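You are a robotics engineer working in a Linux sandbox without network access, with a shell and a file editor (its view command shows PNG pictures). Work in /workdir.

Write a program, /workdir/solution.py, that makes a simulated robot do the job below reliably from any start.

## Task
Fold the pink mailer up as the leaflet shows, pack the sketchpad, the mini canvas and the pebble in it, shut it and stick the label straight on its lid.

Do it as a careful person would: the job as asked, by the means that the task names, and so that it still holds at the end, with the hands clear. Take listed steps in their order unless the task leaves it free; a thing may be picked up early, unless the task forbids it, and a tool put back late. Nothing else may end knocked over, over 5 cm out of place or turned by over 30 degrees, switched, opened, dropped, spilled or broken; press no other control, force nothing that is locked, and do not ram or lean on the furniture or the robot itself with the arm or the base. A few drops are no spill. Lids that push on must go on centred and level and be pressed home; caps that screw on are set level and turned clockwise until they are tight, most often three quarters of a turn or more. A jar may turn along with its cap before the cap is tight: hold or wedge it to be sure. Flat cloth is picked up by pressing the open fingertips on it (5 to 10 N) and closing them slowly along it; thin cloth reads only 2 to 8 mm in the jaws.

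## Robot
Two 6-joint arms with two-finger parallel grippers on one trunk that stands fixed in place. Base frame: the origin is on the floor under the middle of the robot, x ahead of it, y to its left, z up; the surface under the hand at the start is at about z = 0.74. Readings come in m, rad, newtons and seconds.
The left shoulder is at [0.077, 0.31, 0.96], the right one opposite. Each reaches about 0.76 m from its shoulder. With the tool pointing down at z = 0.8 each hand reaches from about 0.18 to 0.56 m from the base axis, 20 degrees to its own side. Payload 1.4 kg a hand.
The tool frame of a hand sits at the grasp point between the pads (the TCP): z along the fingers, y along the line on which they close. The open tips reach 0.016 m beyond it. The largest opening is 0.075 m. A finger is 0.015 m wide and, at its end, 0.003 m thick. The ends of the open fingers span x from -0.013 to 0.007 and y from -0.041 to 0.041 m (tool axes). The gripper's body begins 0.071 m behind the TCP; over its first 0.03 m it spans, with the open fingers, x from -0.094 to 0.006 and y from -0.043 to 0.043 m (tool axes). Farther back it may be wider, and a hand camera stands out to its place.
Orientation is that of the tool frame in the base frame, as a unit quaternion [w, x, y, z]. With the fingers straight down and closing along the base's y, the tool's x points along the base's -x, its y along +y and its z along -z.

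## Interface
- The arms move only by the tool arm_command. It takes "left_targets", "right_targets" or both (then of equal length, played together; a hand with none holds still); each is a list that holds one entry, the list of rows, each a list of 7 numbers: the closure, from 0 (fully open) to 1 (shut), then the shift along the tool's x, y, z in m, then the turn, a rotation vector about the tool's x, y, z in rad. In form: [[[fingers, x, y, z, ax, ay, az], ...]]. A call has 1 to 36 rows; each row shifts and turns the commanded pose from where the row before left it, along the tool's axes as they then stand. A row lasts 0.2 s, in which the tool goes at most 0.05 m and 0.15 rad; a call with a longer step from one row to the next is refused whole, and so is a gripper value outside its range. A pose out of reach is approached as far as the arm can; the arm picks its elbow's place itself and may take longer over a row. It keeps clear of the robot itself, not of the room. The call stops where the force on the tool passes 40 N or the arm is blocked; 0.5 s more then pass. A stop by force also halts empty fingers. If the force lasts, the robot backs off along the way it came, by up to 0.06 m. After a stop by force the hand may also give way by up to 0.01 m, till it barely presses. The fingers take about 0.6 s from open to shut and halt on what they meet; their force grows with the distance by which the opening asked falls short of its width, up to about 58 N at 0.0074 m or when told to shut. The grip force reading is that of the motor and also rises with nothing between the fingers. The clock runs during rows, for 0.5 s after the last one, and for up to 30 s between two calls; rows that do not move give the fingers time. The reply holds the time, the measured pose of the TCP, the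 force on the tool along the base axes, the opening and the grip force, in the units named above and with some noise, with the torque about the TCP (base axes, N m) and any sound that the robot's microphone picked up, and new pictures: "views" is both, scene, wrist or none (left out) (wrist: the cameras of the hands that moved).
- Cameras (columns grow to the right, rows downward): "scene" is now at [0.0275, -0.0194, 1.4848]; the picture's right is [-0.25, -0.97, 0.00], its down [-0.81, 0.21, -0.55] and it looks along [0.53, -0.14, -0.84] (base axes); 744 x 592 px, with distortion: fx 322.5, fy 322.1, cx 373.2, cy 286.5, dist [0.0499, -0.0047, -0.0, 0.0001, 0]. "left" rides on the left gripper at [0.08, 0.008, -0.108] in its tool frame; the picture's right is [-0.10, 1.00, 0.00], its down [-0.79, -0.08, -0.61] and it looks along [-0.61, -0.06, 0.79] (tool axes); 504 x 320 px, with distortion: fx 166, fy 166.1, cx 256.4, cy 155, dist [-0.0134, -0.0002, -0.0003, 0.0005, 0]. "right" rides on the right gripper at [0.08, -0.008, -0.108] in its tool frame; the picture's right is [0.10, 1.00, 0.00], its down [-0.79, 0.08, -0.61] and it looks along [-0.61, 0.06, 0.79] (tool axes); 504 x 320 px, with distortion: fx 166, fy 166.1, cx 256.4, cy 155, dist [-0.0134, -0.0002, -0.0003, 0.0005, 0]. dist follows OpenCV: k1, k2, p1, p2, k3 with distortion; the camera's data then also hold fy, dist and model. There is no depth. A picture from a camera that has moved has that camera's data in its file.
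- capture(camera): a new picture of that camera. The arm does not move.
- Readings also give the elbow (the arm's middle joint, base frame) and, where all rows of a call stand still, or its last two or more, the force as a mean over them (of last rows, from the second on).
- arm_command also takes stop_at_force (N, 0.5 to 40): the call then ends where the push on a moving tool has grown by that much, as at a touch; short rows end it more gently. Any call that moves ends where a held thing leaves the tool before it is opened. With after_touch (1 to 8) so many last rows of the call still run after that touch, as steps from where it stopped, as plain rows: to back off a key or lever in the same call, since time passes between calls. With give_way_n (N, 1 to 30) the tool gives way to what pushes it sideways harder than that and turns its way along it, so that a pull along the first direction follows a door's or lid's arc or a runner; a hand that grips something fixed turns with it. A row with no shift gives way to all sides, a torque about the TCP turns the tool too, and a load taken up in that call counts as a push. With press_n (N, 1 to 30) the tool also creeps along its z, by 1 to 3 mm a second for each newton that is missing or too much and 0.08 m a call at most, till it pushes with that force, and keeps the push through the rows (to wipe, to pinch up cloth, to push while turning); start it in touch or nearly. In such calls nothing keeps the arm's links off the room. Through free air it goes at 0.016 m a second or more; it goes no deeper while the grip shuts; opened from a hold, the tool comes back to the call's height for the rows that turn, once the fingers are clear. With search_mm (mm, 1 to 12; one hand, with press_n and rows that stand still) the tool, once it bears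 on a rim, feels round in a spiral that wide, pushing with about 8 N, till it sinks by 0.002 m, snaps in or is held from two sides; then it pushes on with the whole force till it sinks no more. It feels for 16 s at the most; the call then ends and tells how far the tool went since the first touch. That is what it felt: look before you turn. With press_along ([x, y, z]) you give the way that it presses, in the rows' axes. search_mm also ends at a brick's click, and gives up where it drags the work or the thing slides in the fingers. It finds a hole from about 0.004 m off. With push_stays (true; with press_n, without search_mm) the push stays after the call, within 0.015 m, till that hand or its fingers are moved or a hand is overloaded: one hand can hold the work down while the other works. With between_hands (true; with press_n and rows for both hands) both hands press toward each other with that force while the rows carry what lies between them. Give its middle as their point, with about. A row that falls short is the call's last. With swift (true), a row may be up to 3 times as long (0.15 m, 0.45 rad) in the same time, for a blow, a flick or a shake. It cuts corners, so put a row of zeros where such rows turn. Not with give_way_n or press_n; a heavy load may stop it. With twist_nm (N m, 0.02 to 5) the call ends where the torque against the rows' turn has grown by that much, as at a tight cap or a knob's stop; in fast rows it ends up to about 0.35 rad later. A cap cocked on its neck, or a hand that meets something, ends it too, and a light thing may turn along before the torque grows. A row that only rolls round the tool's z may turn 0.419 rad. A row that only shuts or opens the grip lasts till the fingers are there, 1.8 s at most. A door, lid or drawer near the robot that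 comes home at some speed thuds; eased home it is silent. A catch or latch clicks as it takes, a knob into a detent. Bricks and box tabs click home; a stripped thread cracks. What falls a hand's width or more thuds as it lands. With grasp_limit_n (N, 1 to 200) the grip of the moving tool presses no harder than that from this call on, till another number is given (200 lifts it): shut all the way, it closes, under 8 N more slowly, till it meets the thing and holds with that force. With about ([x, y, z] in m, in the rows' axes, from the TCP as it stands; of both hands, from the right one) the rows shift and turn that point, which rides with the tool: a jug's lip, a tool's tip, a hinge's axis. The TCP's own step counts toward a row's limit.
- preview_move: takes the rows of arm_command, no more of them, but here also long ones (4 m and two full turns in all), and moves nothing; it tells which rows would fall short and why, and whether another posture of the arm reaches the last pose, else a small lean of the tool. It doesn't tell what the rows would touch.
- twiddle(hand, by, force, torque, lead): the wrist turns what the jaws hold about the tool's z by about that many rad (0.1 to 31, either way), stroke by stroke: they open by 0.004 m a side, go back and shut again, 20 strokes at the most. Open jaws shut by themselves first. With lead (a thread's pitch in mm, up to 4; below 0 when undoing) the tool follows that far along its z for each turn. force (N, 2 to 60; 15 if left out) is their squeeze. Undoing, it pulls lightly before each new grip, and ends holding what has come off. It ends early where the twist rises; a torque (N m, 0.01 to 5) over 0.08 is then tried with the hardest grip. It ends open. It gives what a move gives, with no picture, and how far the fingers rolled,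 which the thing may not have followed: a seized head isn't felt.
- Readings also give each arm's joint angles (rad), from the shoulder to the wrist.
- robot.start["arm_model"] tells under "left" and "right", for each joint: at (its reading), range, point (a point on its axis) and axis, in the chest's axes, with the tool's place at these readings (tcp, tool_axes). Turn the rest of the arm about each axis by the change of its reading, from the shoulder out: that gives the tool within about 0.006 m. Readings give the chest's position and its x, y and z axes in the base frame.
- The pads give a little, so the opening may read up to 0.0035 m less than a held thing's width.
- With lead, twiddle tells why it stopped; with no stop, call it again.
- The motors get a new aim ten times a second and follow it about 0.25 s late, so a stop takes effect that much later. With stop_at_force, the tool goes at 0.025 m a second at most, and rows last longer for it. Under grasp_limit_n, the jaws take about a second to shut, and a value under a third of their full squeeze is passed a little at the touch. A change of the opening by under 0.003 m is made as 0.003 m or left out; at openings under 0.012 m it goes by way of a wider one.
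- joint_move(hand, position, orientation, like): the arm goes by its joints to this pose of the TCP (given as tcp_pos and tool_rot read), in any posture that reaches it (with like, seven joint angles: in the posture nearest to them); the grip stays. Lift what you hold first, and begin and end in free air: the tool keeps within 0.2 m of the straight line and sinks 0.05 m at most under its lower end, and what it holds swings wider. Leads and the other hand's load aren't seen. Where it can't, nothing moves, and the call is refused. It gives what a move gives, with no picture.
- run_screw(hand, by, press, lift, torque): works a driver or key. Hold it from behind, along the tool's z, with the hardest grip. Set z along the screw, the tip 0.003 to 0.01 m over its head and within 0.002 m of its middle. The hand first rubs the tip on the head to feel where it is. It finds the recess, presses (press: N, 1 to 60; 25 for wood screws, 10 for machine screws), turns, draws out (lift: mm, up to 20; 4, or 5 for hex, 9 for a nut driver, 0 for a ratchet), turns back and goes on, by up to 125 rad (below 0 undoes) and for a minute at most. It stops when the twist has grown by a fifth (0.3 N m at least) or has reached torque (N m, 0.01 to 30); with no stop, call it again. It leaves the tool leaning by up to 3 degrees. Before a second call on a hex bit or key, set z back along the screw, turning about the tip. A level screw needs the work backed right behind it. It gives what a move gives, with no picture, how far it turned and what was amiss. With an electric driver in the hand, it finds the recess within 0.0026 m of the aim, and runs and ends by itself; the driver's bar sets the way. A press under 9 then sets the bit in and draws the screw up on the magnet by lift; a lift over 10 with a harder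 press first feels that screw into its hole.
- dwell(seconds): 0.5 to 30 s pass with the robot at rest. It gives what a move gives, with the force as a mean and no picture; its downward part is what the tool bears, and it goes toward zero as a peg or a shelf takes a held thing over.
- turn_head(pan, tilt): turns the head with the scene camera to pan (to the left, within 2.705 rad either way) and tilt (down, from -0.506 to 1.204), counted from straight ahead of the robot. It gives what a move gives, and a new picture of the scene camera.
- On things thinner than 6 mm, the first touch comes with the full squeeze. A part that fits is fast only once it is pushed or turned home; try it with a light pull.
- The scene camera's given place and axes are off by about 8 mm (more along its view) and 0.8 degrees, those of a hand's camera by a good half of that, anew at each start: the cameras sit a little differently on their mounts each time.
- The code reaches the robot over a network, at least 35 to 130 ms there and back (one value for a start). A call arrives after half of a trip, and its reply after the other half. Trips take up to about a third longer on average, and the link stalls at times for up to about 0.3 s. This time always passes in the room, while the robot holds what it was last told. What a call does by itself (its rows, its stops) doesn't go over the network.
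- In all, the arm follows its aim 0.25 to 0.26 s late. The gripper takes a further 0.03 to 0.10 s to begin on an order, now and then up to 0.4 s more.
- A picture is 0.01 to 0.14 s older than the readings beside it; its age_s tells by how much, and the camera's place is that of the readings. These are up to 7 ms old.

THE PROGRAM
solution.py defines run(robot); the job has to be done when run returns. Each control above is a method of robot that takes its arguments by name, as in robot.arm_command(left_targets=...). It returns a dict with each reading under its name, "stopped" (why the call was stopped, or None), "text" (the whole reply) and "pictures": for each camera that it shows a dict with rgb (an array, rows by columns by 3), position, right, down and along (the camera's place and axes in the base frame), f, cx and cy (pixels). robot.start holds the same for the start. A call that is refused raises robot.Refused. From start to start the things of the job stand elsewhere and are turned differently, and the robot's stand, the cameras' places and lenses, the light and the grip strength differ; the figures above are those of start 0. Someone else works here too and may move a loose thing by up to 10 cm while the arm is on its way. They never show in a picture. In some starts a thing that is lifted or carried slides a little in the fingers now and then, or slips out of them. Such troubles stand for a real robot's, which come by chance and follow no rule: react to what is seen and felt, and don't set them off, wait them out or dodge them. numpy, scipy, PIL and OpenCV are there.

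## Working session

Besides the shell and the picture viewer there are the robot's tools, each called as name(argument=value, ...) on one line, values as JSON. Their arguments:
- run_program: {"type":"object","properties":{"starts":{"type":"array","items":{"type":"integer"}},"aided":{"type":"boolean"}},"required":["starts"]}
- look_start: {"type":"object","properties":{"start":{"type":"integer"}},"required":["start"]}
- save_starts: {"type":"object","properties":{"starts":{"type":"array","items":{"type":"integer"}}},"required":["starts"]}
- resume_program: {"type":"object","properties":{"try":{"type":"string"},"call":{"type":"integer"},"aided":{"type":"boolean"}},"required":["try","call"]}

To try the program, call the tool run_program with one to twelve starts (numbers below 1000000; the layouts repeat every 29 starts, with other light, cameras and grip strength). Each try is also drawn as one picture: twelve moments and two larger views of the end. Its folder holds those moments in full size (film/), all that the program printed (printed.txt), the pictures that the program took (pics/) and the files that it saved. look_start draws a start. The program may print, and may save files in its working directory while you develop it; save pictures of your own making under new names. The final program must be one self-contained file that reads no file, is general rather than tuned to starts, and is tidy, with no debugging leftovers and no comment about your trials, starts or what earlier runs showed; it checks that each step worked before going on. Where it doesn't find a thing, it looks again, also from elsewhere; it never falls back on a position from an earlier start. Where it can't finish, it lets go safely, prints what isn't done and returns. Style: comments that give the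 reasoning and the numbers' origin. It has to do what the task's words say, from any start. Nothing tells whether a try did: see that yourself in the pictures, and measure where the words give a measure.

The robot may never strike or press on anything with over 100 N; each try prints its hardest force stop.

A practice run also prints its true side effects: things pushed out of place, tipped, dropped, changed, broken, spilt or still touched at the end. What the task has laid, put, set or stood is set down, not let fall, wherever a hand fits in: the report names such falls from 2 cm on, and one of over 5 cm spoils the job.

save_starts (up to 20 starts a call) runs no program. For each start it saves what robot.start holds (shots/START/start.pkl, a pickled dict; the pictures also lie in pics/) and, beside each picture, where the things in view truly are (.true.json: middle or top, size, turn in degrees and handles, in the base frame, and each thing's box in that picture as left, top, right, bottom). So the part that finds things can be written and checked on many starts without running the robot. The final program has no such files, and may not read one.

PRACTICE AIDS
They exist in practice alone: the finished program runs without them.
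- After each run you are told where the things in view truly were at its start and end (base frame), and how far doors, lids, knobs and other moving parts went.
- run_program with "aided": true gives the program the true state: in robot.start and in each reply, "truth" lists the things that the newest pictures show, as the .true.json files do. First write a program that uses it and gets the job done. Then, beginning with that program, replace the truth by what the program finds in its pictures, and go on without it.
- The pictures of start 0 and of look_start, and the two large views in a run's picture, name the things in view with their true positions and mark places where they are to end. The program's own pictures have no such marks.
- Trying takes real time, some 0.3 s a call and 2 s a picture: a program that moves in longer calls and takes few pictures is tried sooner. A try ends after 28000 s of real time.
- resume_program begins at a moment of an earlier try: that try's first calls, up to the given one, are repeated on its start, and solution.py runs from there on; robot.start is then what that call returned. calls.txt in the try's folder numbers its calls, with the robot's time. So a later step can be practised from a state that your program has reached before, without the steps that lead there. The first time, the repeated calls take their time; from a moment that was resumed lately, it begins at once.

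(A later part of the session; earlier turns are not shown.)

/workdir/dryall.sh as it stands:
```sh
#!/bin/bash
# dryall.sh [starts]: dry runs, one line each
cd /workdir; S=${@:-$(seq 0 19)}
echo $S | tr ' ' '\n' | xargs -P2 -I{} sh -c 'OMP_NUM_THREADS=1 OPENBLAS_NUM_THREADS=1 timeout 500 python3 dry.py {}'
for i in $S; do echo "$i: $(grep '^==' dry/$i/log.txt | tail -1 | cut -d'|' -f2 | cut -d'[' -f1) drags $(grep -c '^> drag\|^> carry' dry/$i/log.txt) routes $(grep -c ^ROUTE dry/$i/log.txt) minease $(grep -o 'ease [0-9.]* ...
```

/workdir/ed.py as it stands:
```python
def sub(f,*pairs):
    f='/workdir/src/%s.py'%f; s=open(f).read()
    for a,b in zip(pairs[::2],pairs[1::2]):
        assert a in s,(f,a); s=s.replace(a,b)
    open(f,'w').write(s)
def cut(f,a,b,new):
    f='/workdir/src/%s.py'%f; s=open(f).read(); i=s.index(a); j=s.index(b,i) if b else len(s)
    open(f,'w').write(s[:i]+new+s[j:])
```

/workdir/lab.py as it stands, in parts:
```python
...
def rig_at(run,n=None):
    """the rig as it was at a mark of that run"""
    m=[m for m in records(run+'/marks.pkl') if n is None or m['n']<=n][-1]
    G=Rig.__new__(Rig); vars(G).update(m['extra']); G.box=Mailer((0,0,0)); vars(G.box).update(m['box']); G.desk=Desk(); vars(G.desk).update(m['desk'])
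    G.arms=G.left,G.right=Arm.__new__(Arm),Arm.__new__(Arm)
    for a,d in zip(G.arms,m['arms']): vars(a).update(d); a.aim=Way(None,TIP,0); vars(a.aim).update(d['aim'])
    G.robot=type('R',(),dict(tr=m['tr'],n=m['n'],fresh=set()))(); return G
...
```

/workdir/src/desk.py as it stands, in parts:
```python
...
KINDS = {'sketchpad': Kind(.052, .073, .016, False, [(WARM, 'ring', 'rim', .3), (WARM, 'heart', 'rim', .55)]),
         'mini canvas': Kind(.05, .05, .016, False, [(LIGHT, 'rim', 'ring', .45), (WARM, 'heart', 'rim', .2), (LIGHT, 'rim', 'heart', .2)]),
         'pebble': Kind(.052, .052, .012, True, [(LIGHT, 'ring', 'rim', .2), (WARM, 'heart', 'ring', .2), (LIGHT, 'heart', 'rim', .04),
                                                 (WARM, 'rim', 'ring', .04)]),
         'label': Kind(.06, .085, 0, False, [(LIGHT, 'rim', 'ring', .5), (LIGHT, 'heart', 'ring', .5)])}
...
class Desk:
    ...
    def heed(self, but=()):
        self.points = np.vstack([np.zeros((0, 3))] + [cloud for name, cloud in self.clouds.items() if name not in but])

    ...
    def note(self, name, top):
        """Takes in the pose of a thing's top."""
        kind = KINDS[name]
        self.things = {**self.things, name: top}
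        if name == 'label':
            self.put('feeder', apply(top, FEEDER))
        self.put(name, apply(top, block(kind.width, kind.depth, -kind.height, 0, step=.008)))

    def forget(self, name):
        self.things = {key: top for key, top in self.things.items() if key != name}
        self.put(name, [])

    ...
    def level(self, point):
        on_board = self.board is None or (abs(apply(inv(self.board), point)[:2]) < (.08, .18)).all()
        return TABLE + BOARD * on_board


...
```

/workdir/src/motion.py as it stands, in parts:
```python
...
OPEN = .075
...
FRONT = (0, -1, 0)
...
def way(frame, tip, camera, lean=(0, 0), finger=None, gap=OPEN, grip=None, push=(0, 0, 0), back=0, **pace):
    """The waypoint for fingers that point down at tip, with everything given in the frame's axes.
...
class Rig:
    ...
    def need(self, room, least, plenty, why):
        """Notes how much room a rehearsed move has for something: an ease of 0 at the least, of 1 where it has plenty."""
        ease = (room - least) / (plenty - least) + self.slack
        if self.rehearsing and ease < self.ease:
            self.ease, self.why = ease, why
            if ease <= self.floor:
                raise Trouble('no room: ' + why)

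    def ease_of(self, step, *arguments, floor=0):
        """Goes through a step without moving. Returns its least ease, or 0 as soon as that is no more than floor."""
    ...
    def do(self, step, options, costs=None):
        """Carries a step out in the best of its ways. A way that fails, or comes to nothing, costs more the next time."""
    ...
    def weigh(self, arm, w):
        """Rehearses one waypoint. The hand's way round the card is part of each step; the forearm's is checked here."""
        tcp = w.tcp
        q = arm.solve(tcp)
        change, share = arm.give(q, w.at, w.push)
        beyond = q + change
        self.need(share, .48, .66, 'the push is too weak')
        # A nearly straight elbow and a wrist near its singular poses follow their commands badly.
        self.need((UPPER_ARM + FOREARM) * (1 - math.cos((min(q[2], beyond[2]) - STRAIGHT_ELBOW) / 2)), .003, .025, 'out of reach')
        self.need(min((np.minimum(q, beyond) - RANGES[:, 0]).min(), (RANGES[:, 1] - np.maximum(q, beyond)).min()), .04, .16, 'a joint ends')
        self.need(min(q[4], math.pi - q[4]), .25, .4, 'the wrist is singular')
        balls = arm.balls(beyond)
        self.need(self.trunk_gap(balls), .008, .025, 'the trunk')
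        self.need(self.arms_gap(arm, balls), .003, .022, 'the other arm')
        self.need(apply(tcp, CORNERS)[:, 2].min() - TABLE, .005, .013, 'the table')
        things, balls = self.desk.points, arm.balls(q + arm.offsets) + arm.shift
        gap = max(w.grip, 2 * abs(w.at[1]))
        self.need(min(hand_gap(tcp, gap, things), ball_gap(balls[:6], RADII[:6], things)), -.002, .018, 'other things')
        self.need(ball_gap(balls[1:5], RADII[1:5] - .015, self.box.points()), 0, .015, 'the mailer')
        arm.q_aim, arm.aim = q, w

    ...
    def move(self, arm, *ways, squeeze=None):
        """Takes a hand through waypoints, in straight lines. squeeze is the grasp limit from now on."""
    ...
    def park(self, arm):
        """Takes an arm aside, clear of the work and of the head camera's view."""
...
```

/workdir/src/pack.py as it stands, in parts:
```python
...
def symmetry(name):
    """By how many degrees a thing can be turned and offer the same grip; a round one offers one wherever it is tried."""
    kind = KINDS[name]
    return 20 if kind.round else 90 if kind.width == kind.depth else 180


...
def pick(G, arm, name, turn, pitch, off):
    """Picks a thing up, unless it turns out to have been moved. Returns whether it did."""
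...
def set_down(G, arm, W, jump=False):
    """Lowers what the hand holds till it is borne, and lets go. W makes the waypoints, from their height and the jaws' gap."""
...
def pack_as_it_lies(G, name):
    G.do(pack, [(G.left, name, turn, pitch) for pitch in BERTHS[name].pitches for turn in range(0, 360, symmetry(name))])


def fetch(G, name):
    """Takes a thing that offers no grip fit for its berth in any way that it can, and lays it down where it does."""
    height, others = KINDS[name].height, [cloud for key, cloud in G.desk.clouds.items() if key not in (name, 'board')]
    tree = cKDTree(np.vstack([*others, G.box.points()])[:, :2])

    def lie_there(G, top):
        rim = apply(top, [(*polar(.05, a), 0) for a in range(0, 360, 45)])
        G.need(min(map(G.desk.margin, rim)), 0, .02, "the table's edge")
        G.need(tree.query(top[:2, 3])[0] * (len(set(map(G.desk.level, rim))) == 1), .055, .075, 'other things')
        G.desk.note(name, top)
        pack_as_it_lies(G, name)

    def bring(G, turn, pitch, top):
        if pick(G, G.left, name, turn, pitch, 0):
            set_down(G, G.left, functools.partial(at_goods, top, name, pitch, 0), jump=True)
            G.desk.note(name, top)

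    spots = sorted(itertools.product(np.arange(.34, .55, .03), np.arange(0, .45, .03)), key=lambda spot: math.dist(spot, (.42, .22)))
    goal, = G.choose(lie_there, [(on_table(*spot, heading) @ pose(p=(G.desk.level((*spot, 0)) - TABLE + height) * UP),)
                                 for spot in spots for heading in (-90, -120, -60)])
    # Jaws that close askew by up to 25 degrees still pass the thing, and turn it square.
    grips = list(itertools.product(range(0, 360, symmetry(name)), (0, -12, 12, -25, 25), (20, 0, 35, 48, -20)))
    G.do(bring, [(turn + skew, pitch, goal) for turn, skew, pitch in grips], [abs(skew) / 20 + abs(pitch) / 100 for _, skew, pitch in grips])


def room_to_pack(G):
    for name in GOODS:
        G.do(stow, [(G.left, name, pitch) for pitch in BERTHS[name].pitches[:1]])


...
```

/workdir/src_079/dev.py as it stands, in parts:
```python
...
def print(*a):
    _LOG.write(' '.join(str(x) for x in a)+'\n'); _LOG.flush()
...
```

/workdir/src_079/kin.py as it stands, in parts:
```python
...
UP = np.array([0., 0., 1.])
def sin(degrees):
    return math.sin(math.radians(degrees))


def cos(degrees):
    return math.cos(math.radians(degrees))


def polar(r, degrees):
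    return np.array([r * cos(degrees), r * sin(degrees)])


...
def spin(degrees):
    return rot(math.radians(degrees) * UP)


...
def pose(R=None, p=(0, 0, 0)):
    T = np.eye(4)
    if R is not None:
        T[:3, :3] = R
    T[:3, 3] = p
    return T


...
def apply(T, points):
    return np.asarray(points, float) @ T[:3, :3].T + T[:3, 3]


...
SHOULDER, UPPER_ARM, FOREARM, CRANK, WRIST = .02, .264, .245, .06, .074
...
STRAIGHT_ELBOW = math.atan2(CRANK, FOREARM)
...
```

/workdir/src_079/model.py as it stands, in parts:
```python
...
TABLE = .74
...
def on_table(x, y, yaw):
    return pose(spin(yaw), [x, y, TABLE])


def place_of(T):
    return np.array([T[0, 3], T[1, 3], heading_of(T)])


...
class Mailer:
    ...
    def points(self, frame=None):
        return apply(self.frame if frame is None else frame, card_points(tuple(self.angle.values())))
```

```bash
cd /workdir; cat > t1.py <<'EOF'
from lab import *
import lab
lab.FAKE=True
G=rig_at('runs/079_start4',313)
print(G.box.place,{k:place_of(v) for k,v in G.desk.things.items()})
for a in G.arms: a.let_go=a.hold=None
def tr(G,name,turn,pitch,off,roll):
    for a in G.arms: G.park(a)
    top=G.desk.things[name]@pose(spin(turn))
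    G.desk.heed(but=(name,'board'))
    for up in (.06,0):
        G.move(G.left,way(top,[0,-off,.0035+.005*sin(abs(pitch))-KINDS[name].height+up+.035*abs(sin(roll))],FRONT,(roll,-pitch),gap=OPEN))
def best(name,offs,rolls,skews=(0,-12,12,-25,25)):
    R=[]
    G.slack=1
    for t,s,p,o,r in itertools.product(range(0,360,symmetry(name)),skews,(20,30,35,39,43,-20,-28,-35),offs,rolls):
        e=G.ease_of(tr,name,t+s,p,o*np.sign(p),r)-1; R.append((round(e,2),t,s,p,o,r,G.why))
    R.sort(reverse=True); print(name,offs,rolls,*R[:4],sep='\n   ')
best('sketchpad',(0,),(0,)); best('sketchpad',(.02,),(0,)); best('sketchpad',(.02,),(-7,7))
best('mini canvas',(0,.01),(0,))
G.desk.forget('pebble'); G.desk.forget('mini canvas')
best('sketchpad',(0,),(0,)); best('sketchpad',(.02,),(0,)); best('sketchpad',(.02,),(-7,7))
EOF
python3 t1.py; grep -n "UPPER_ARM\|STRAIGHT_ELBOW\|RANGES *=" src/kin.py | head -8; grep -n "^> \(bring\|lie_there\|pack \)\|^packing\|^packed" runs/079_start4/log.txt | cut -c1-150 | head -20
```

```text
[  0.42  -0.14 -89.94] {'sketchpad': array([ 0.68,  0.22, 30.67]), 'mini canvas': array([  0.63,   0.15, -54.38]), 'pebble': array([ 0.59,  0.21, -0.  ]), 'label': array([  0.49,   0.11, 120.88])}
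sketchpad
   (0,)
   (0,)
   (0, 180, 25, 43, 0, 0, 'out of reach')
   (0, 180, 25, 39, 0, 0, 'out of reach')
   (0, 180, 25, 35, 0, 0, 'out of reach')
   (0, 180, 12, 43, 0, 0, 'out of reach')
sketchpad
   (0.02,)
   (0,)
   (0, 180, 25, 43, 0.02, 0, 'out of reach')
   (0, 180, 25, 39, 0.02, 0, 'out of reach')
   (0, 180, 25, 35, 0.02, 0, 'out of reach')
   (0, 180, 25, 30, 0.02, 0, 'out of reach')
sketchpad
   (0.02,)
   (-7, 7)
   (0, 180, 25, 43, 0.02, 7, 'out of reach')
   (0, 180, 25, 43, 0.02, -7, 'out of reach')
   (0, 180, 25, 39, 0.02, 7, 'out of reach')
   (0, 180, 25, 39, 0.02, -7, 'out of reach')
mini canvas
   (0, 0.01)
   (0,)
   (0, 270, 25, 43, 0.01, 0, 'out of reach')
   (0, 270, 25, 43, 0, 0, 'out of reach')
   (0, 270, 25, 39, 0.01, 0, 'out of reach')
   (0, 270, 25, 39, 0, 0, 'out of reach')
sketchpad
   (0,)
   (0,)
   (0, 180, 25, 43, 0, 0, 'out of reach')
   (0, 180, 25, 39, 0, 0, 'out of reach')
   (0, 180, 25, 35, 0, 0, 'out of reach')
   (0, 180, 12, 43, 0, 0, 'out of reach')
sketchpad
   (0.02,)
   (0,)
   (0, 180, 25, 43, 0.02, 0, 'out of reach')
   (0, 180, 25, 39, 0.02, 0, 'out of reach')
   (0, 180, 25, 35, 0.02, 0, 'out of reach')
   (0, 180, 25, 30, 0.02, 0, 'out of reach')
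sketchpad
   (0.02,)
   (-7, 7)
   (0, 180, 25, 43, 0.02, 7, 'out of reach')
   (0, 180, 25, 43, 0.02, -7, 'out of reach')
   (0, 180, 25, 39, 0.02, 7, 'out of reach')
   (0, 180, 25, 39, 0.02, -7, 'out of reach')
119:SHOULDER, UPPER_ARM, FOREARM, CRANK, WRIST = .02, .264, .245, .06, .074
121:RANGES = np.array([[-2.583, 3.019], [-1.536, 2.06], [.035, 3.054], [-1.536, 1.536], [.035, 3.107], [-2.06, 2.06]])
122:STRAIGHT_ELBOW = math.atan2(CRANK, FOREARM)
137:    elbow = shoulder + UPPER_ARM * ahead(q[1])
157:    bend = math.acos(max(-1., min(1., (r * r + h * h - UPPER_ARM ** 2 - fore ** 2) / (2 * UPPER_ARM * fore))))
158:    lift = math.atan2(r, h) - math.atan2(fore * math.sin(bend), UPPER_ARM + fore * math.cos(bend))
160:    return np.array([s * slew, lift, bend + STRAIGHT_ELBOW, pitch - lift - bend - STRAIGHT_ELBOW,
89:> bring_there (0.43 -0.25 -81) 
116:> bring_there (0.42 -0.24 -76) ease 0.68 the table's edge 
144:> bring_there (0.422 -0.239 -77.5) ease 0.61 other things 
155:> bring_there (0.428 -0.239 -77) 
168:> bring_there (0.423 -0.246 -77.9) 
190:> bring_there (0.42 -0.09 -139) ease -0.14 the card meets things SLACK
266:> bring_there (0.4 -0.21 -121) ease 0.00 the table's edge 
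377:> bring_there (0.425 -0.11 -134) ease 0.35 the table's edge 
385:> lie_there ((6.12e-17 1 0 0.43) (-1 6.12e-17 0 0.24) (0 0 1 0.756) (0 0 0 1)) 
386:> bring 180 20 ((6.12e-17 1 0 0.43) (-1 6.12e-17 0 0.24) (0 0 1 0.756) (0 0 0 1)) ease -0.14 out of reach SLACK
393:packing the sketchpad: the sketchpad is not in the jaws
403:> lie_there ((6.12e-17 1 0 0.43) (-1 6.12e-17 0 0.24) (0 0 1 0.756) (0 0 0 1)) 
404:> bring 180 20 ((6.12e-17 1 0 0.43) (-1 6.12e-17 0 0.24) (0 0 1 0.756) (0 0 0 1)) ease -0.14 out of reach SLACK
411:packing the sketchpad: the sketchpad is not in the jaws
421:> lie_there ((6.12e-17 1 0 0.43) (-1 6.12e-17 0 0.24) (0 0 1 0.756) (0 0 0 1)) 
422:> bring 180 20 ((6.12e-17 1 0 0.43) (-1 6.12e-17 0 0.24) (0 0 1 0.756) (0 0 0 1)) ease -0.14 out of reach SLACK
429:packing the sketchpad: the sketchpad is not in the jaws
439:> lie_there ((6.12e-17 1 0 0.43) (-1 6.12e-17 0 0.24) (0 0 1 0.756) (0 0 0 1)) 
440:> bring 180 20 ((6.12e-17 1 0 0.43) (-1 6.12e-17 0 0.24) (0 0 1 0.756) (0 0 0 1)) ease -0.14 out of reach SLACK
447:packing the sketchpad: the sketchpad is not in the jaws
```

```bash
cd /workdir; sed -n 117,166p src/kin.py; sed -i 's/G.slack=1/G.slack=0/; s/,r)-1;/,r);/' t1.py; python3 t1.py | cut -c1-70
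```

```text
# parallel pitch joints keep the arm in one upright plane, so that its angles for a pose can be had in closed form.
FOOT = np.array([.06, .3, .96])
SHOULDER, UPPER_ARM, FOREARM, CRANK, WRIST = .02, .264, .245, .06, .074
WRIST_TO_TCP = np.array([.044, 0, .166])
RANGES = np.array([[-2.583, 3.019], [-1.536, 2.06], [.035, 3.054], [-1.536, 1.536], [.035, 3.107], [-2.06, 2.06]])
STRAIGHT_ELBOW = math.atan2(CRANK, FOREARM)

Linkage = collections.namedtuple('Linkage', 'tool points axes')


def linkage(s, q):
    """The tool's pose, and a point and the axis of each joint, of the left (s = -1) or the right arm."""
    out = np.array([math.cos(s * q[0]), math.sin(s * q[0]), 0])
    across = np.array([-out[1], out[0], 0])

    def ahead(pitch):
        return math.sin(pitch) * out + math.cos(pitch) * UP

    foot = FOOT * [1, -s, 1]
    shoulder = foot + SHOULDER * out
    elbow = shoulder + UPPER_ARM * ahead(q[1])
    wrist = elbow + FOREARM * ahead(q[1] + q[2]) - CRANK * ahead(q[1] + q[2] + math.pi / 2)
    along, normal = ahead(q[1] + q[2] + q[3]), ahead(q[1] + q[2] + q[3] + math.pi / 2)
    centre = wrist + WRIST * along
    z = s * math.cos(q[4]) * across + math.sin(q[4]) * along
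    x = math.cos(q[5]) * normal + math.sin(s * q[5]) * cross(z, normal)
    R = np.array([x, cross(z, x), z]).T
    return Linkage(pose(R, centre + R @ WRIST_TO_TCP), np.array([foot, shoulder, elbow, wrist, centre, centre]),
                   np.array([s * UP, across, across, across, s * normal, s * z]))


def joints(s, T):
    """The angles for a pose of the tool, elbow up and wrist unflipped; beyond its reach the arm is straight."""
    x, z = T[:3, 0], T[:3, 2]
    centre = T[:3, 3] - T[:3, :3] @ WRIST_TO_TCP - FOOT * [1, -s, 1]
    slew = math.atan2(centre[1], centre[0])
    out = np.array([math.cos(slew), math.sin(slew), 0])
    pitch = math.atan2(z @ out, z[2]) % (2 * math.pi)
    r, h = centre @ out - SHOULDER - WRIST * math.sin(pitch), centre[2] - WRIST * math.cos(pitch)
    fore = math.hypot(FOREARM, CRANK)
    bend = math.acos(max(-1., min(1., (r * r + h * h - UPPER_ARM ** 2 - fore ** 2) / (2 * UPPER_ARM * fore))))
    lift = math.atan2(r, h) - math.atan2(fore * math.sin(bend), UPPER_ARM + fore * math.cos(bend))
    normal = math.cos(pitch) * out - math.sin(pitch) * UP
    return np.array([s * slew, lift, bend + STRAIGHT_ELBOW, pitch - lift - bend - STRAIGHT_ELBOW,
                     math.acos(s * (z[1] * out[0] - z[0] * out[1])), s * math.atan2(x @ cross(z, normal), x @ normal)])


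def jacobian(links, point):
    """How a point of the hand shifts (rows 0 to 2) and the hand turns (rows 3 to 5) with each joint."""
    return np.vstack([cross(links.axes.T, (point - links.points).T), links.axes.T])
[  0.42  -0.14 -89.94] {'sketchpad': array([ 0.68,  0.22, 30.67]), 'mi
sketchpad
   (0,)
   (0,)
   (np.float64(0.93), 180, 25, 43, 0, 0, 'other things')
   (np.float64(0.93), 180, 25, 39, 0, 0, 'other things')
   (0.86, 180, 12, 43, 0, 0, 'out of reach')
   (0.39, 180, 25, 35, 0, 0, 'out of reach')
sketchpad
   (0.02,)
   (0,)
   (np.float64(0.63), 180, 25, 39, 0.02, 0, 'other things')
   (np.float64(0.63), 180, 25, 35, 0.02, 0, 'other things')
   (np.float64(0.62), 180, 25, 43, 0.02, 0, 'other things')
   (np.float64(0.55), 180, 12, 43, 0.02, 0, 'other things')
sketchpad
   (0.02,)
   (-7, 7)
   (np.float64(0.89), 180, 25, 39, 0.02, -7, 'other things')
   (np.float64(0.86), 180, 25, 43, 0.02, -7, 'other things')
   (np.float64(0.61), 180, 25, 30, 0.02, 7, 'other things')
   (np.float64(0.59), 180, 25, 35, 0.02, 7, 'other things')
mini canvas
   (0, 0.01)
   (0,)
   (np.float64(0.91), 270, 12, 35, 0.01, 0, 'other things')
   (np.float64(0.88), 270, 12, 30, 0.01, 0, 'other things')
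   (np.float64(0.86), 270, 12, 43, 0.01, 0, 'other things')
   (np.float64(0.86), 270, 12, 39, 0.01, 0, 'other things')
sketchpad
   (0,)
   (0,)
   (1, 180, 25, 43, 0, 0, 'out of reach')
   (1, 180, 25, 39, 0, 0, 'out of reach')
   (0.86, 180, 12, 43, 0, 0, 'out of reach')
   (0.39, 180, 25, 35, 0, 0, 'out of reach')
sketchpad
   (0.02,)
   (0,)
   (1, 180, 25, 43, 0.02, 0, 'out of reach')
   (1, 180, 25, 39, 0.02, 0, 'out of reach')
   (1, 180, 25, 35, 0.02, 0, 'out of reach')
   (1, 180, 12, 43, 0.02, 0, 'out of reach')
sketchpad
   (0.02,)
   (-7, 7)
   (1, 180, 25, 43, 0.02, 7, 'out of reach')
   (1, 180, 25, 43, 0.02, -7, 'out of reach')
   (1, 180, 25, 39, 0.02, 7, 'out of reach')
   (1, 180, 25, 39, 0.02, -7, 'out of reach')
```

```bash
cd /workdir; cat > e.py <<'EOF'
from ed import *
sub('motion','''        self.need((UPPER_ARM + FOREARM) * (1 - math.cos((min(q[2], beyond[2]) - STRAIGHT_ELBOW) / 2)), .003, .025, 'out of reach')
''','''        stretch = (UPPER_ARM + FOREARM) * (1 - math.cos(max(0, min(q[2], beyond[2]) - STRAIGHT_ELBOW) / 2))
        self.need(stretch if stretch > .0015 else -1, .003, .025, 'out of reach')
''')
cut('pack','def fetch(','def room_to_pack(','''def fetch(G, name):
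    """Takes a thing that offers no grip fit for its berth in any way that it can, and lays it down where it does."""
    height, others = KINDS[name].height, [cloud for key, cloud in G.desk.clouds.items() if key not in (name, 'board')]
    tree = cKDTree(np.vstack([*others, G.box.points()])[:, :2])
    spots = sorted(itertools.product(np.arange(.34, .58, .03), np.arange(0, .45, .03)), key=lambda spot: math.dist(spot, (.44, .22)))

    def lay_down(G, pitch, x, y, heading):
        top = on_table(x, y, heading) @ pose(p=(G.desk.level((x, y, 0)) - TABLE + height) * UP)
        rim = apply(top, [(*polar(.05, a), 0) for a in range(0, 360, 45)])
        G.need(min(map(G.desk.margin, rim)), 0, .02, "the table's edge")
        G.need(tree.query((x, y))[0] * (len(set(map(G.desk.level, rim))) == 1), .055, .075, 'other things')
        set_down(G, G.left, functools.partial(at_goods, top, name, pitch, 0), jump=True)
        G.desk.note(name, top)
        if G.rehearsing:
            pack_as_it_lies(G, name)

    def take(G, turn, pitch):
        return pick(G, G.left, name, turn, pitch, 0)

    def bring(G, turn, pitch):
        return take(G, turn, pitch) and G.do(lay_down, [(pitch, *spot, heading) for spot in spots for heading in (-90, -120, -60)])

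    # Jaws that close askew by up to 25 degrees still pass the thing. A hand that leans far reaches far.
    grips = list(itertools.product(range(0, 360, symmetry(name)), (0, -12, 12, -25, 25), (20, 0, 33, 39, 44, -20, -32)))
    G.do(bring, [(turn + skew, pitch) for turn, skew, pitch in grips], [abs(skew) / 20 + abs(pitch) / 100 for _, skew, pitch in grips])


''')
sub('pack','''    def take(G, turn, pitch):
        return pick(G, G.left, name, turn, pitch, 0)

    def bring(G, turn, pitch):
        return take(G, turn, pitch) and G.do(lay_down, [(pitch, *spot, heading) for spot in spots for heading in (-90, -120, -60)])
''','''    def bring(G, turn, pitch):
        places = [(pitch, *spot, heading) for spot in spots for heading in (-90, -120, -60)]
        return pick(G, G.left, name, turn, pitch, 0) and G.do(lay_down, places)
''')
EOF
python3 e.py; ./mk.py; time ./dryall.sh 4 6 15 3
```

```text
built 2709
4:  call 289 t 765 real 69  drags 6 routes 1 minease 0.12 other things  | done;
6:  call 273 t 749 real 52  drags 4 routes 2 minease 0.42 other things  | done;
15:  call 287 t 782 real 122  drags 9 routes 1 minease 0.02 the trunk  | done;
3:  call 282 t 756 real 65  drags 6 routes 2 minease 0.20 other things  | done;
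real	2m55.709s
user	5m8.057s
sys	0m0.448s
```

```bash
cd /workdir; ./mk.py lost=4
```

```text
built 2710
```

run_program(starts=[0,1,3,4,6,10,11,12,13,15,17,19], aided=true)

```text
start 0: the program ran to its end; ended at 860 s after 375 calls; force stops 0; side effects: none; picture: runs/080_start0/film.png
truly, at the start (base frame, m): pink mailer middle [0.41, -0.205, 0.741], turned -80.0 degrees; sketchpad middle [0.33, 0.119, 0.754], turned 3.0 degrees; pink mailer inside top [0.414, -0.205, 0.743], turned -80.0 degrees; mini canvas middle [0.408, 0.166, 0.754], turned -81.0 degrees; pebble middle [0.415, 0.087, 0.755], turned 95.0 degrees; label middle [0.542, 0.138, 0.821], turned -85.0 degrees; pink mailer left front ear middle [0.302, -0.106, 0.741], turned to -0.0 degrees (shut 90.0, open 0.0); pink mailer left outer wall middle [0.389, -0.082, 0.741], turned to -0.0 degrees (shut 90.0, open 0.0); pink mailer front wall middle [0.321, -0.221, 0.741], turned to 0.0 degrees (shut 90.0, open 0.0); pink mailer left wall top middle [0.383, -0.048, 0.741], turned to 0.0 degrees (shut 90.0, open 0.0); pink mailer left inner wall middle [0.377, -0.014, 0.741], turned to 0.0 degrees (shut 90.0, open 0.0); pink mailer left back ear middle [0.478, -0.076, 0.741], turned to 0.0 degrees (shut 90.0, open 0.0); pink mailer back wall middle [0.5, -0.19, 0.741], turned to -0.0 degrees (shut 90.0, open 0.0); pink mailer right front ear middle [0.342, -0.335, 0.741], turned to -0.0 degrees (shut 90.0, open 0.0); pink mailer right outer wall middle [0.432, -0.329, 0.741], turned to -0.0 degrees (shut 90.0, open 0.0); pink mailer left lid wing middle [0.57, -0.071, 0.741], turned to 0.0 degrees (shut 90.0, open 0.0)
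truly, at the end (base frame, m): pink mailer middle [0.447, -0.145, 0.741], turned -95.0 degrees; sketchpad middle [0.453, -0.105, 0.751], turned 86.0 degrees; pink mailer inside top [0.451, -0.145, 0.743], turned -95.0 degrees; mini canvas middle [0.47, -0.175, 0.751], turned -4.0 degrees; pebble middle [0.417, -0.171, 0.752], turned -159.0 degrees; label middle [0.542, 0.138, 0.821], turned -85.0 degrees; pink mailer right lid wing middle [0.439, -0.225, 0.824], turned to 93.8 degrees (shut 90.0, open 0.0); pink mailer tuck flap middle [0.39, -0.14, 0.874], turned to 47.6 degrees (shut 90.0, open 0.0); pink mailer right wall top middle [0.44, -0.235, 0.805], turned to 87.2 degrees (shut 90.0, open 0.0); pink mailer lid middle [0.461, -0.146, 0.841], turned to 48.8 degrees (shut 90.0, open 0.0); pink mailer right outer wall middle [0.44, -0.238, 0.773], turned to 89.6 degrees (shut 90.0, open 0.0); pink mailer right inner wall middle [0.44, -0.231, 0.774], turned to 92.2 degrees (shut 90.0, open 0.0); pink mailer front wall middle [0.389, -0.14, 0.773], turned to 90.9 degrees (shut 90.0, open 0.0); pink mailer back wall middle [0.505, -0.15, 0.773], turned to 91.2 degrees (shut 90.0, open 0.0); pink mailer left lid wing middle [0.452, -0.063, 0.824], turned to 89.7 degrees (shut 90.0, open 0.0); pink mailer left wall top middle [0.455, -0.055, 0.805], turned to 79.3 degrees (shut 90.0, open 0.0)
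truly, parts that move: pink mailer left front ear turns from 90 (shut) to 0 (open) degrees: -0 at the start, -0 to 167.8 on the way, 89.5 at the end; pink mailer left outer wall turns from 90 (shut) to 0 (open) degrees: -0 at the start, -0.2 to 90.3 on the way, 89.6 at the end; pink mailer front wall turns from 90 (shut) to 0 (open) degrees: 0 at the start, -1.6 to 92.3 on the way, 90.9 at the end; pink mailer left wall top turns from 90 (shut) to 0 (open) degrees: 0 at the start, -0.5 to 88 on the way, 79.3 at the end; pink mailer left inner wall turns from 90 (shut) to 0 (open) degrees: 0 at the start, 0 to 110.8 on the way, 99.7 at the end; pink mailer left back ear turns from 90 (shut) to 0 (open) degrees: 0 at the start, 0 to 168.5 on the way, 89.5 at the end; pink mailer back wall turns from 90 (shut) to 0 (open) degrees: -0 at the start, -0.5 to 92.3 on the way, 91.2 at the end; pink mailer right front ear turns from 90 (shut) to 0 (open) degrees: -0 at the start, -0 to 168.3 on the way, 89.5 at the end

start 1: the program ran to its end; ended at 947 s after 393 calls; force stops 0; side effects: none; picture: runs/080_start1/film.png
truly, at the start (base frame, m): pink mailer middle [0.449, -0.227, 0.741], turned -37.0 degrees; sketchpad middle [0.311, 0.128, 0.754], turned 9.0 degrees; pink mailer inside top [0.451, -0.224, 0.743], turned -37.0 degrees; mini canvas middle [0.384, 0.182, 0.754], turned -75.0 degrees; pebble middle [0.399, 0.104, 0.755], turned 101.0 degrees; label middle [0.52, 0.167, 0.821], turned -79.0 degrees; pink mailer left wall top middle [0.32, -0.132, 0.741], turned to 0.0 degrees (shut 90.0, open 0.0); pink mailer left inner wall middle [0.293, -0.112, 0.741], turned to 0.0 degrees (shut 90.0, open 0.0); pink mailer left outer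 wall middle [0.348, -0.153, 0.741], turned to -0.0 degrees (shut 90.0, open 0.0); pink mailer left front ear middle [0.302, -0.23, 0.741], turned to -0.0 degrees (shut 90.0, open 0.0); pink mailer left back ear middle [0.409, -0.087, 0.741], turned to 0.0 degrees (shut 90.0, open 0.0); pink mailer front wall middle [0.395, -0.3, 0.741], turned to 0.0 degrees (shut 90.0, open 0.0); pink mailer back wall middle [0.503, -0.155, 0.741], turned to -0.0 degrees (shut 90.0, open 0.0); pink mailer left lid wing middle [0.472, -0.02, 0.741], turned to 0.0 degrees (shut 90.0, open 0.0); pink mailer lid middle [0.556, -0.084, 0.741], turned to -0.0 degrees (shut 90.0, open 0.0); pink mailer right outer wall middle [0.549, -0.302, 0.741], turned to -0.0 degrees (shut 90.0, open 0.0)
truly, at the end (base frame, m): label middle [0.414, -0.127, 0.804], turned -102.0 degrees; folded white t-shirt middle [0.387, -0.72, 0.771], turned -89.0 degrees; folded teal t-shirt middle [0.397, -0.715, 0.75], turned -91.0 degrees; pink mailer right wall top middle [0.401, -0.199, 0.805], turned to 86.2 degrees (shut 90.0, open 0.0); pink mailer right outer wall middle [0.4, -0.202, 0.773], turned to 89.6 degrees (shut 90.0, open 0.0); pink mailer right inner wall middle [0.402, -0.195, 0.774], turned to 93.1 degrees (shut 90.0, open 0.0)
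truly, parts that move: pink mailer left wall top turns from 90 (shut) to 0 (open) degrees: 0 at the start, -0.6 to 103.3 on the way, 87.1 at the end; pink mailer left inner wall turns from 90 (shut) to 0 (open) degrees: 0 at the start, 0 to 109.8 on the way, 92.3 at the end; pink mailer left outer wall turns from 90 (shut) to 0 (open) degrees: -0 at the start, -0.1 to 90.3 on the way, 89.6 at the end; pink mailer left front ear turns from 90 (shut) to 0 (open) degrees: -0 at the start, -0 to 158.3 on the way, 89.5 at the end; pink mailer left back ear turns from 90 (shut) to 0 (open) degrees: 0 at the start, 0 to 167.7 on the way, 89.5 at the end; pink mailer front wall turns from 90 (shut) to 0 (open) degrees: 0 at the start, 0 to 92.3 on the way, 89.3 at the end; pink mailer back wall turns from 90 (shut) to 0 (open) degrees: -0 at the start, -0.4 to 92.3 on the way, 90.8 at the end; pink mailer left lid wing turns from 90 (shut) to 0 (open) degrees: 0 at the start, 0 to 170.1 on the way, 89.1 at the end

start 3: the program ran to its end; ended at 648 s after 259 calls; force stops 1, the hardest at 40 N; side effects: mailer right back ear is still touched; picture: runs/080_start3/film.png
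truly, at the start (base frame, m): pink mailer middle [0.343, -0.19, 0.741], turned -92.0 degrees; sketchpad middle [0.576, 0.102, 0.754], turned 171.0 degrees; pink mailer inside top [0.347, -0.19, 0.743], turned -92.0 degrees; mini canvas middle [0.49, 0.072, 0.754], turned 87.0 degrees; pebble middle [0.5, 0.152, 0.755], turned -97.0 degrees; label middle [0.365, 0.128, 0.821], turned 83.0 degrees; pink mailer front wall middle [0.253, -0.186, 0.741], turned to 0.0 degrees (shut 90.0, open 0.0); pink mailer back wall middle [0.433, -0.193, 0.741], turned to -0.0 degrees (shut 90.0, open 0.0); pink mailer right outer wall middle [0.338, -0.315, 0.741], turned to -0.0 degrees (shut 90.0, open 0.0); pink mailer right front ear middle [0.249, -0.303, 0.741], turned to -0.0 degrees (shut 90.0, open 0.0); pink mailer left outer wall middle [0.347, -0.065, 0.741], turned to -0.0 degrees (shut 90.0, open 0.0); pink mailer right back ear middle [0.428, -0.309, 0.741], turned to 0.0 degrees (shut 90.0, open 0.0); pink mailer right wall top middle [0.337, -0.35, 0.741], turned to 0.0 degrees (shut 90.0, open 0.0); pink mailer left front ear middle [0.258, -0.07, 0.741], turned to -0.0 degrees (shut 90.0, open 0.0); pink mailer left back ear middle [0.436, -0.077, 0.741], turned to 0.0 degrees (shut 90.0, open 0.0); pink mailer left wall top middle [0.349, -0.03, 0.741], turned to 0.0 degrees (shut 90.0, open 0.0)
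truly, at the end (base frame, m): pink mailer middle [0.406, -0.184, 0.742], turned -132.0 degrees; sketchpad middle [0.576, 0.102, 0.754], turned 171.0 degrees; pink mailer inside top [0.409, -0.186, 0.743], turned -132.0 degrees; mini canvas middle [0.49, 0.072, 0.754], turned 87.0 degrees; pebble middle [0.5, 0.152, 0.755], turned -97.0 degrees; label middle [0.365, 0.128, 0.821], turned 83.0 degrees; pink mailer right back ear middle [0.369, -0.272, 0.771], turned to 88.2 degrees (shut 90.0, open 0.0); pink mailer right outer wall middle [0.323, -0.277, 0.742], turned to 0.5 degrees (shut 90.0, open 0.0); pink mailer right front ear middle [0.303, -0.216, 0.781], turned to 84.5 degrees (shut 90.0, open 0.0); pink mailer left front ear middle [0.428, -0.073, 0.781], turned to 73.4 degrees (shut 90.0, open 0.0); pink mailer right wall top middle [0.3, -0.303, 0.742], turned to -0.3 degrees (shut 90.0, open 0.0); pink mailer left inner wall middle [0.505, -0.072, 0.793], turned to 34.5 degrees (shut 90.0, open 0.0); pink mailer left lid wing middle [0.516, -0.141, 0.863], turned to 0.3 degrees (shut 90.0, open 0.0); pink mailer right lid wing middle [0.377, -0.299, 0.862], turned to -0.7 degrees (shut 90.0, open 0.0); pink mailer left back ear middle [0.49, -0.136, 0.771], turned to 87.2 degrees (shut 90.0, open 0.0); pink mailer back wall middle [0.449, -0.222, 0.773], turned to 92.3 degrees (shut 90.0, open 0.0)
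truly, parts that move: pink mailer front wall turns from 90 (shut) to 0 (open) degrees: 0 at the start, -2.8 to 92.3 on the way, 53.5 at the end; pink mailer back wall turns from 90 (shut) to 0 (open) degrees: -0 at the start, -0.3 to 92.3 on the way, 92.3 at the end; pink mailer right outer wall turns from 90 (shut) to 0 (open) degrees: -0 at the start, -0.2 to 0.9 on the way, 0.5 at the end; pink mailer right front ear turns from 90 (shut) to 0 (open) degrees: -0 at the start, -0 to 167.3 on the way, 84.5 at the end; pink mailer left outer wall turns from 90 (shut) to 0 (open) degrees: -0 at the start, -0.2 to 90 on the way, 13.2 at the end; pink mailer right back ear turns from 90 (shut) to 0 (open) degrees: 0 at the start, 0 to 168.1 on the way, 88.2 at the end; pink mailer right wall top turns from 90 (shut) to 0 (open) degrees: 0 at the start, -0.5 to 2 on the way, -0.3 at the end; pink mailer left front ear turns from 90 (shut) to 0 (open) degrees: -0 at the start, -0 to 167.5 on the way, 73.4 at the end

start 4: the program ran to its end; ended at 1011 s after 429 calls; force stops 0; side effects: order book was dropped, not set down; sketchpad was let fall 5 cm into its place; picture: runs/080_start4/film.png
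truly, at the start (base frame, m): pink mailer middle [0.463, -0.244, 0.741], turned -112.0 degrees; sketchpad middle [0.675, 0.225, 0.754], turned -151.0 degrees; pink mailer inside top [0.466, -0.245, 0.743], turned -112.0 degrees; mini canvas middle [0.626, 0.148, 0.754], turned 125.0 degrees; pebble middle [0.584, 0.216, 0.755], turned -59.0 degrees; label middle [0.494, 0.114, 0.821], turned 121.0 degrees; pink mailer front wall middle [0.379, -0.21, 0.741], turned to 0.0 degrees (shut 90.0, open 0.0); pink mailer left front ear middle [0.424, -0.103, 0.741], turned to -0.0 degrees (shut 90.0, open 0.0); pink mailer right front ear middle [0.336, -0.318, 0.741], turned to -0.0 degrees (shut 90.0, open 0.0); label feeder middle [0.459, 0.093, 0.783], turned 121.0 degrees; pink mailer left outer wall middle [0.51, -0.128, 0.741], turned to -0.0 degrees (shut 90.0, open 0.0); pink mailer left wall top middle [0.523, -0.096, 0.741], turned to 0.0 degrees (shut 90.0, open 0.0); pink mailer left inner wall middle [0.536, -0.064, 0.741], turned to 0.0 degrees (shut 90.0, open 0.0); pink mailer right outer wall middle [0.415, -0.36, 0.741], turned to -0.0 degrees (shut 90.0, open 0.0); pink mailer right wall top middle [0.402, -0.392, 0.741], turned to 0.0 degrees (shut 90.0, open 0.0); pink mailer back wall middle [0.546, -0.278, 0.741], turned to -0.0 degrees (shut 90.0, open 0.0)
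truly, at the end (base frame, m): pink mailer middle [0.428, -0.111, 0.741], turned -134.0 degrees; sketchpad middle [0.421, 0.242, 0.748], turned -85.0 degrees; pink mailer inside top [0.431, -0.114, 0.743], turned -134.0 degrees; mini canvas middle [0.626, 0.148, 0.754], turned 125.0 degrees; pebble middle [0.584, 0.216, 0.755], turned -59.0 degrees; label middle [0.494, 0.114, 0.821], turned 121.0 degrees; label feeder middle [0.459, 0.093, 0.783], turned 121.0 degrees; small grey board middle [0.554, 0.151, 0.743], turned 121.0 degrees; pink mailer left front ear middle [0.467, -0.023, 0.772], turned to 89.5 degrees (shut 90.0, open 0.0); pink mailer left wall top middle [0.491, -0.046, 0.805], turned to 85.7 degrees (shut 90.0, open 0.0); pink mailer left outer wall middle [0.493, -0.044, 0.773], turned to 89.6 degrees (shut 90.0, open 0.0); pink mailer left inner wall middle [0.488, -0.049, 0.774], turned to 93.7 degrees (shut 90.0, open 0.0); pink mailer front wall middle [0.385, -0.07, 0.773], turned to 89.4 degrees (shut 90.0, open 0.0); pink mailer right lid wing middle [0.398, -0.229, 0.863], turned to -1.1 degrees (shut 90.0, open 0.0); pink mailer left lid wing middle [0.546, -0.079, 0.863], turned to -0.9 degrees (shut 90.0, open 0.0); pink mailer right wall top middle [0.365, -0.176, 0.805], turned to 88.3 degrees (shut 90.0, open 0.0)
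truly, parts that move: pink mailer front wall turns from 90 (shut) to 0 (open) degrees: 0 at the start, -0.9 to 92.3 on the way, 89.4 at the end; pink mailer left front ear turns from 90 (shut) to 0 (open) degrees: -0 at the start, -0 to 167.2 on the way, 89.5 at the end; pink mailer right front ear turns from 90 (shut) to 0 (open) degrees: -0 at the start, -0 to 164.8 on the way, 89.5 at the end; pink mailer left outer wall turns from 90 (shut) to 0 (open) degrees: -0 at the start, -0.2 to 90.6 on the way, 89.6 at the end; pink mailer left wall top turns from 90 (shut) to 0 (open) degrees: 0 at the start, -0.5 to 104.5 on the way, 85.7 at the end; pink mailer left inner wall turns from 90 (shut) to 0 (open) degrees: 0 at the start, 0 to 110 on the way, 93.7 at the end; pink mailer right outer wall turns from 90 (shut) to 0 (open) degrees: -0 at the start, -0.1 to 89.9 on the way, 89.6 at the end; pink mailer right wall top turns from 90 (shut) to 0 (open) degrees: 0 at the start, -0.5 to 97.9 on the way, 88.3 at the end

start 6: the program ran to its end; ended at 833 s after 352 calls; force stops 0; side effects: none; picture: runs/080_start6/film.png
truly, at the start (base frame, m): pink mailer middle [0.437, -0.241, 0.741], turned -72.0 degrees; sketchpad middle [0.674, 0.28, 0.754], turned -147.0 degrees; pink mailer inside top [0.441, -0.24, 0.743], turned -72.0 degrees; mini canvas middle [0.629, 0.2, 0.754], turned 129.0 degrees; pebble middle [0.583, 0.266, 0.755], turned -55.0 degrees; label middle [0.499, 0.158, 0.821], turned 125.0 degrees; pink mailer left front ear middle [0.317, -0.158, 0.741], turned to -0.0 degrees (shut 90.0, open 0.0); pink mailer left wall top middle [0.388, -0.089, 0.741], turned to 0.0 degrees (shut 90.0, open 0.0); pink mailer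 left inner wall middle [0.378, -0.057, 0.741], turned to 0.0 degrees (shut 90.0, open 0.0); pink mailer left outer wall middle [0.399, -0.122, 0.741], turned to -0.0 degrees (shut 90.0, open 0.0); pink mailer front wall middle [0.351, -0.269, 0.741], turned to 0.0 degrees (shut 90.0, open 0.0); pink mailer left back ear middle [0.486, -0.104, 0.741], turned to 0.0 degrees (shut 90.0, open 0.0); pink mailer back wall middle [0.523, -0.214, 0.741], turned to -0.0 degrees (shut 90.0, open 0.0); label feeder middle [0.466, 0.135, 0.783], turned 125.0 degrees; pink mailer left lid wing middle [0.576, -0.086, 0.741], turned to 0.0 degrees (shut 90.0, open 0.0); pink mailer right front ear middle [0.388, -0.379, 0.741], turned to -0.0 degrees (shut 90.0, open 0.0)
truly, at the end (base frame, m): pink mailer middle [0.41, -0.079, 0.741], turned -127.0 degrees; sketchpad middle [0.439, -0.057, 0.751], turned -127.0 degrees; pink mailer inside top [0.413, -0.081, 0.743], turned -127.0 degrees; mini canvas middle [0.62, 0.204, 0.754], turned 129.0 degrees; pebble middle [0.583, 0.266, 0.755], turned -55.0 degrees; label middle [0.499, 0.158, 0.821], turned 125.0 degrees; small grey board middle [0.557, 0.199, 0.743], turned 125.0 degrees; label feeder middle [0.466, 0.135, 0.783], turned 125.0 degrees; pink mailer left lid wing middle [0.521, -0.03, 0.863], turned to 0.2 degrees (shut 90.0, open 0.0); pink mailer left wall top middle [0.463, -0.006, 0.805], turned to 85.0 degrees (shut 90.0, open 0.0); pink mailer left outer wall middle [0.465, -0.004, 0.773], turned to 89.6 degrees (shut 90.0, open 0.0); pink mailer left front ear middle [0.437, 0.013, 0.772], turned to 89.5 degrees (shut 90.0, open 0.0); pink mailer left inner wall middle [0.461, -0.009, 0.774], turned to 94.4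 degrees (shut 90.0, open 0.0); folded white t-shirt middle [0.437, -0.67, 0.771], turned -89.0 degrees; pink mailer right lid wing middle [0.396, -0.199, 0.863], turned to -0.3 degrees (shut 90.0, open 0.0); folded teal t-shirt middle [0.447, -0.666, 0.75], turned -91.0 degrees
truly, parts that move: pink mailer left front ear turns from 90 (shut) to 0 (open) degrees: -0 at the start, -0 to 166.9 on the way, 89.5 at the end; pink mailer left wall top turns from 90 (shut) to 0 (open) degrees: 0 at the start, -0.5 to 103.3 on the way, 85 at the end; pink mailer left inner wall turns from 90 (shut) to 0 (open) degrees: 0 at the start, 0 to 109.7 on the way, 94.4 at the end; pink mailer left outer wall turns from 90 (shut) to 0 (open) degrees: -0 at the start, -0.2 to 94.4 on the way, 89.6 at the end; pink mailer front wall turns from 90 (shut) to 0 (open) degrees: 0 at the start, -0.6 to 92.3 on the way, 90.1 at the end; pink mailer left back ear turns from 90 (shut) to 0 (open) degrees: 0 at the start, 0 to 168.1 on the way, 89.5 at the end; pink mailer back wall turns from 90 (shut) to 0 (open) degrees: -0 at the start, -0.2 to 92.3 on the way, 89.4 at the end; pink mailer left lid wing turns from 90 (shut) to 0 (open) degrees: 0 at the start, 0 to 0.4 on the way, 0.2 at the end

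start 10: the program ran to its end; ended at 1111 s after 451 calls; force stops 1, the hardest at 40 N; side effects: none; picture: runs/080_start10/film.png
truly, at the start (base frame, m): pink mailer middle [0.373, -0.215, 0.741], turned -151.0 degrees; sketchpad middle [0.59, 0.32, 0.754], turned -100.0 degrees; pink mailer inside top [0.375, -0.218, 0.743], turned -151.0 degrees; mini canvas middle [0.619, 0.233, 0.754], turned 176.0 degrees; pebble middle [0.539, 0.244, 0.755], turned -8.0 degrees; label middle [0.562, 0.109, 0.821], turned 172.0 degrees; pink mailer front wall middle [0.329, -0.136, 0.741], turned to 0.0 degrees (shut 90.0, open 0.0); pink mailer right front ear middle [0.228, -0.193, 0.741], turned to -0.0 degrees (shut 90.0, open 0.0); pink mailer left front ear middle [0.431, -0.081, 0.741], turned to -0.0 degrees (shut 90.0, open 0.0); pink mailer right outer wall middle [0.264, -0.276, 0.741], turned to -0.0 degrees (shut 90.0, open 0.0); pink mailer right wall top middle [0.233, -0.292, 0.741], turned to -0.0 degrees (shut 90.0, open 0.0); pink mailer left outer wall middle [0.482, -0.154, 0.741], turned to -0.0 degrees (shut 90.0, open 0.0); pink mailer right inner wall middle [0.203, -0.309, 0.741], turned to -0.0 degrees (shut 90.0, open 0.0); pink mailer left wall top middle [0.513, -0.137, 0.741], turned to 0.0 degrees (shut 90.0, open 0.0); pink mailer back wall middle [0.417, -0.294, 0.741], turned to -0.0 degrees (shut 90.0, open 0.0); pink mailer left inner wall middle [0.543, -0.121, 0.741], turned to 0.0 degrees (shut 90.0, open 0.0)
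truly, at the end (base frame, m): label middle [0.39, -0.116, 0.805], turned 78.0 degrees; folded white t-shirt middle [0.387, -0.67, 0.771], turned -89.0 degrees; folded teal t-shirt middle [0.397, -0.665, 0.75], turned -91.0 degrees; pink mailer right wall top middle [0.371, -0.187, 0.805], turned to 90.0 degrees (shut 90.0, open 0.0); pink mailer right outer wall middle [0.37, -0.19, 0.773], turned to 89.6 degrees (shut 90.0, open 0.0); pink mailer right inner wall middle [0.372, -0.183, 0.774], turned to 89.4 degrees (shut 90.0, open 0.0)
truly, parts that move: pink mailer front wall turns from 90 (shut) to 0 (open) degrees: 0 at the start, -0.3 to 91.3 on the way, 89.4 at the end; pink mailer right front ear turns from 90 (shut) to 0 (open) degrees: -0 at the start, -0 to 166.1 on the way, 89.5 at the end; pink mailer left front ear turns from 90 (shut) to 0 (open) degrees: -0 at the start, -0 to 167.1 on the way, 89.5 at the end; pink mailer right outer wall turns from 90 (shut) to 0 (open) degrees: -0 at the start, -0.2 to 90.1 on the way, 89.6 at the end; pink mailer right wall top turns from 90 (shut) to 0 (open) degrees: -0 at the start, -0.6 to 98.4 on the way, 90 at the end; pink mailer left outer wall turns from 90 (shut) to 0 (open) degrees: -0 at the start, -0.4 to 90.2 on the way, 89.6 at the end; pink mailer right inner wall turns from 90 (shut) to 0 (open) degrees: -0 at the start, -0 to 104 on the way, 89.4 at the end; pink mailer left wall top turns from 90 (shut) to 0 (open) degrees: 0 at the start, -0.4 to 100.5 on the way, 79.9 at the end

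start 11: the program ran to its end; ended at 880 s after 386 calls; force stops 0; side effects: none; picture: runs/080_start11/film.png
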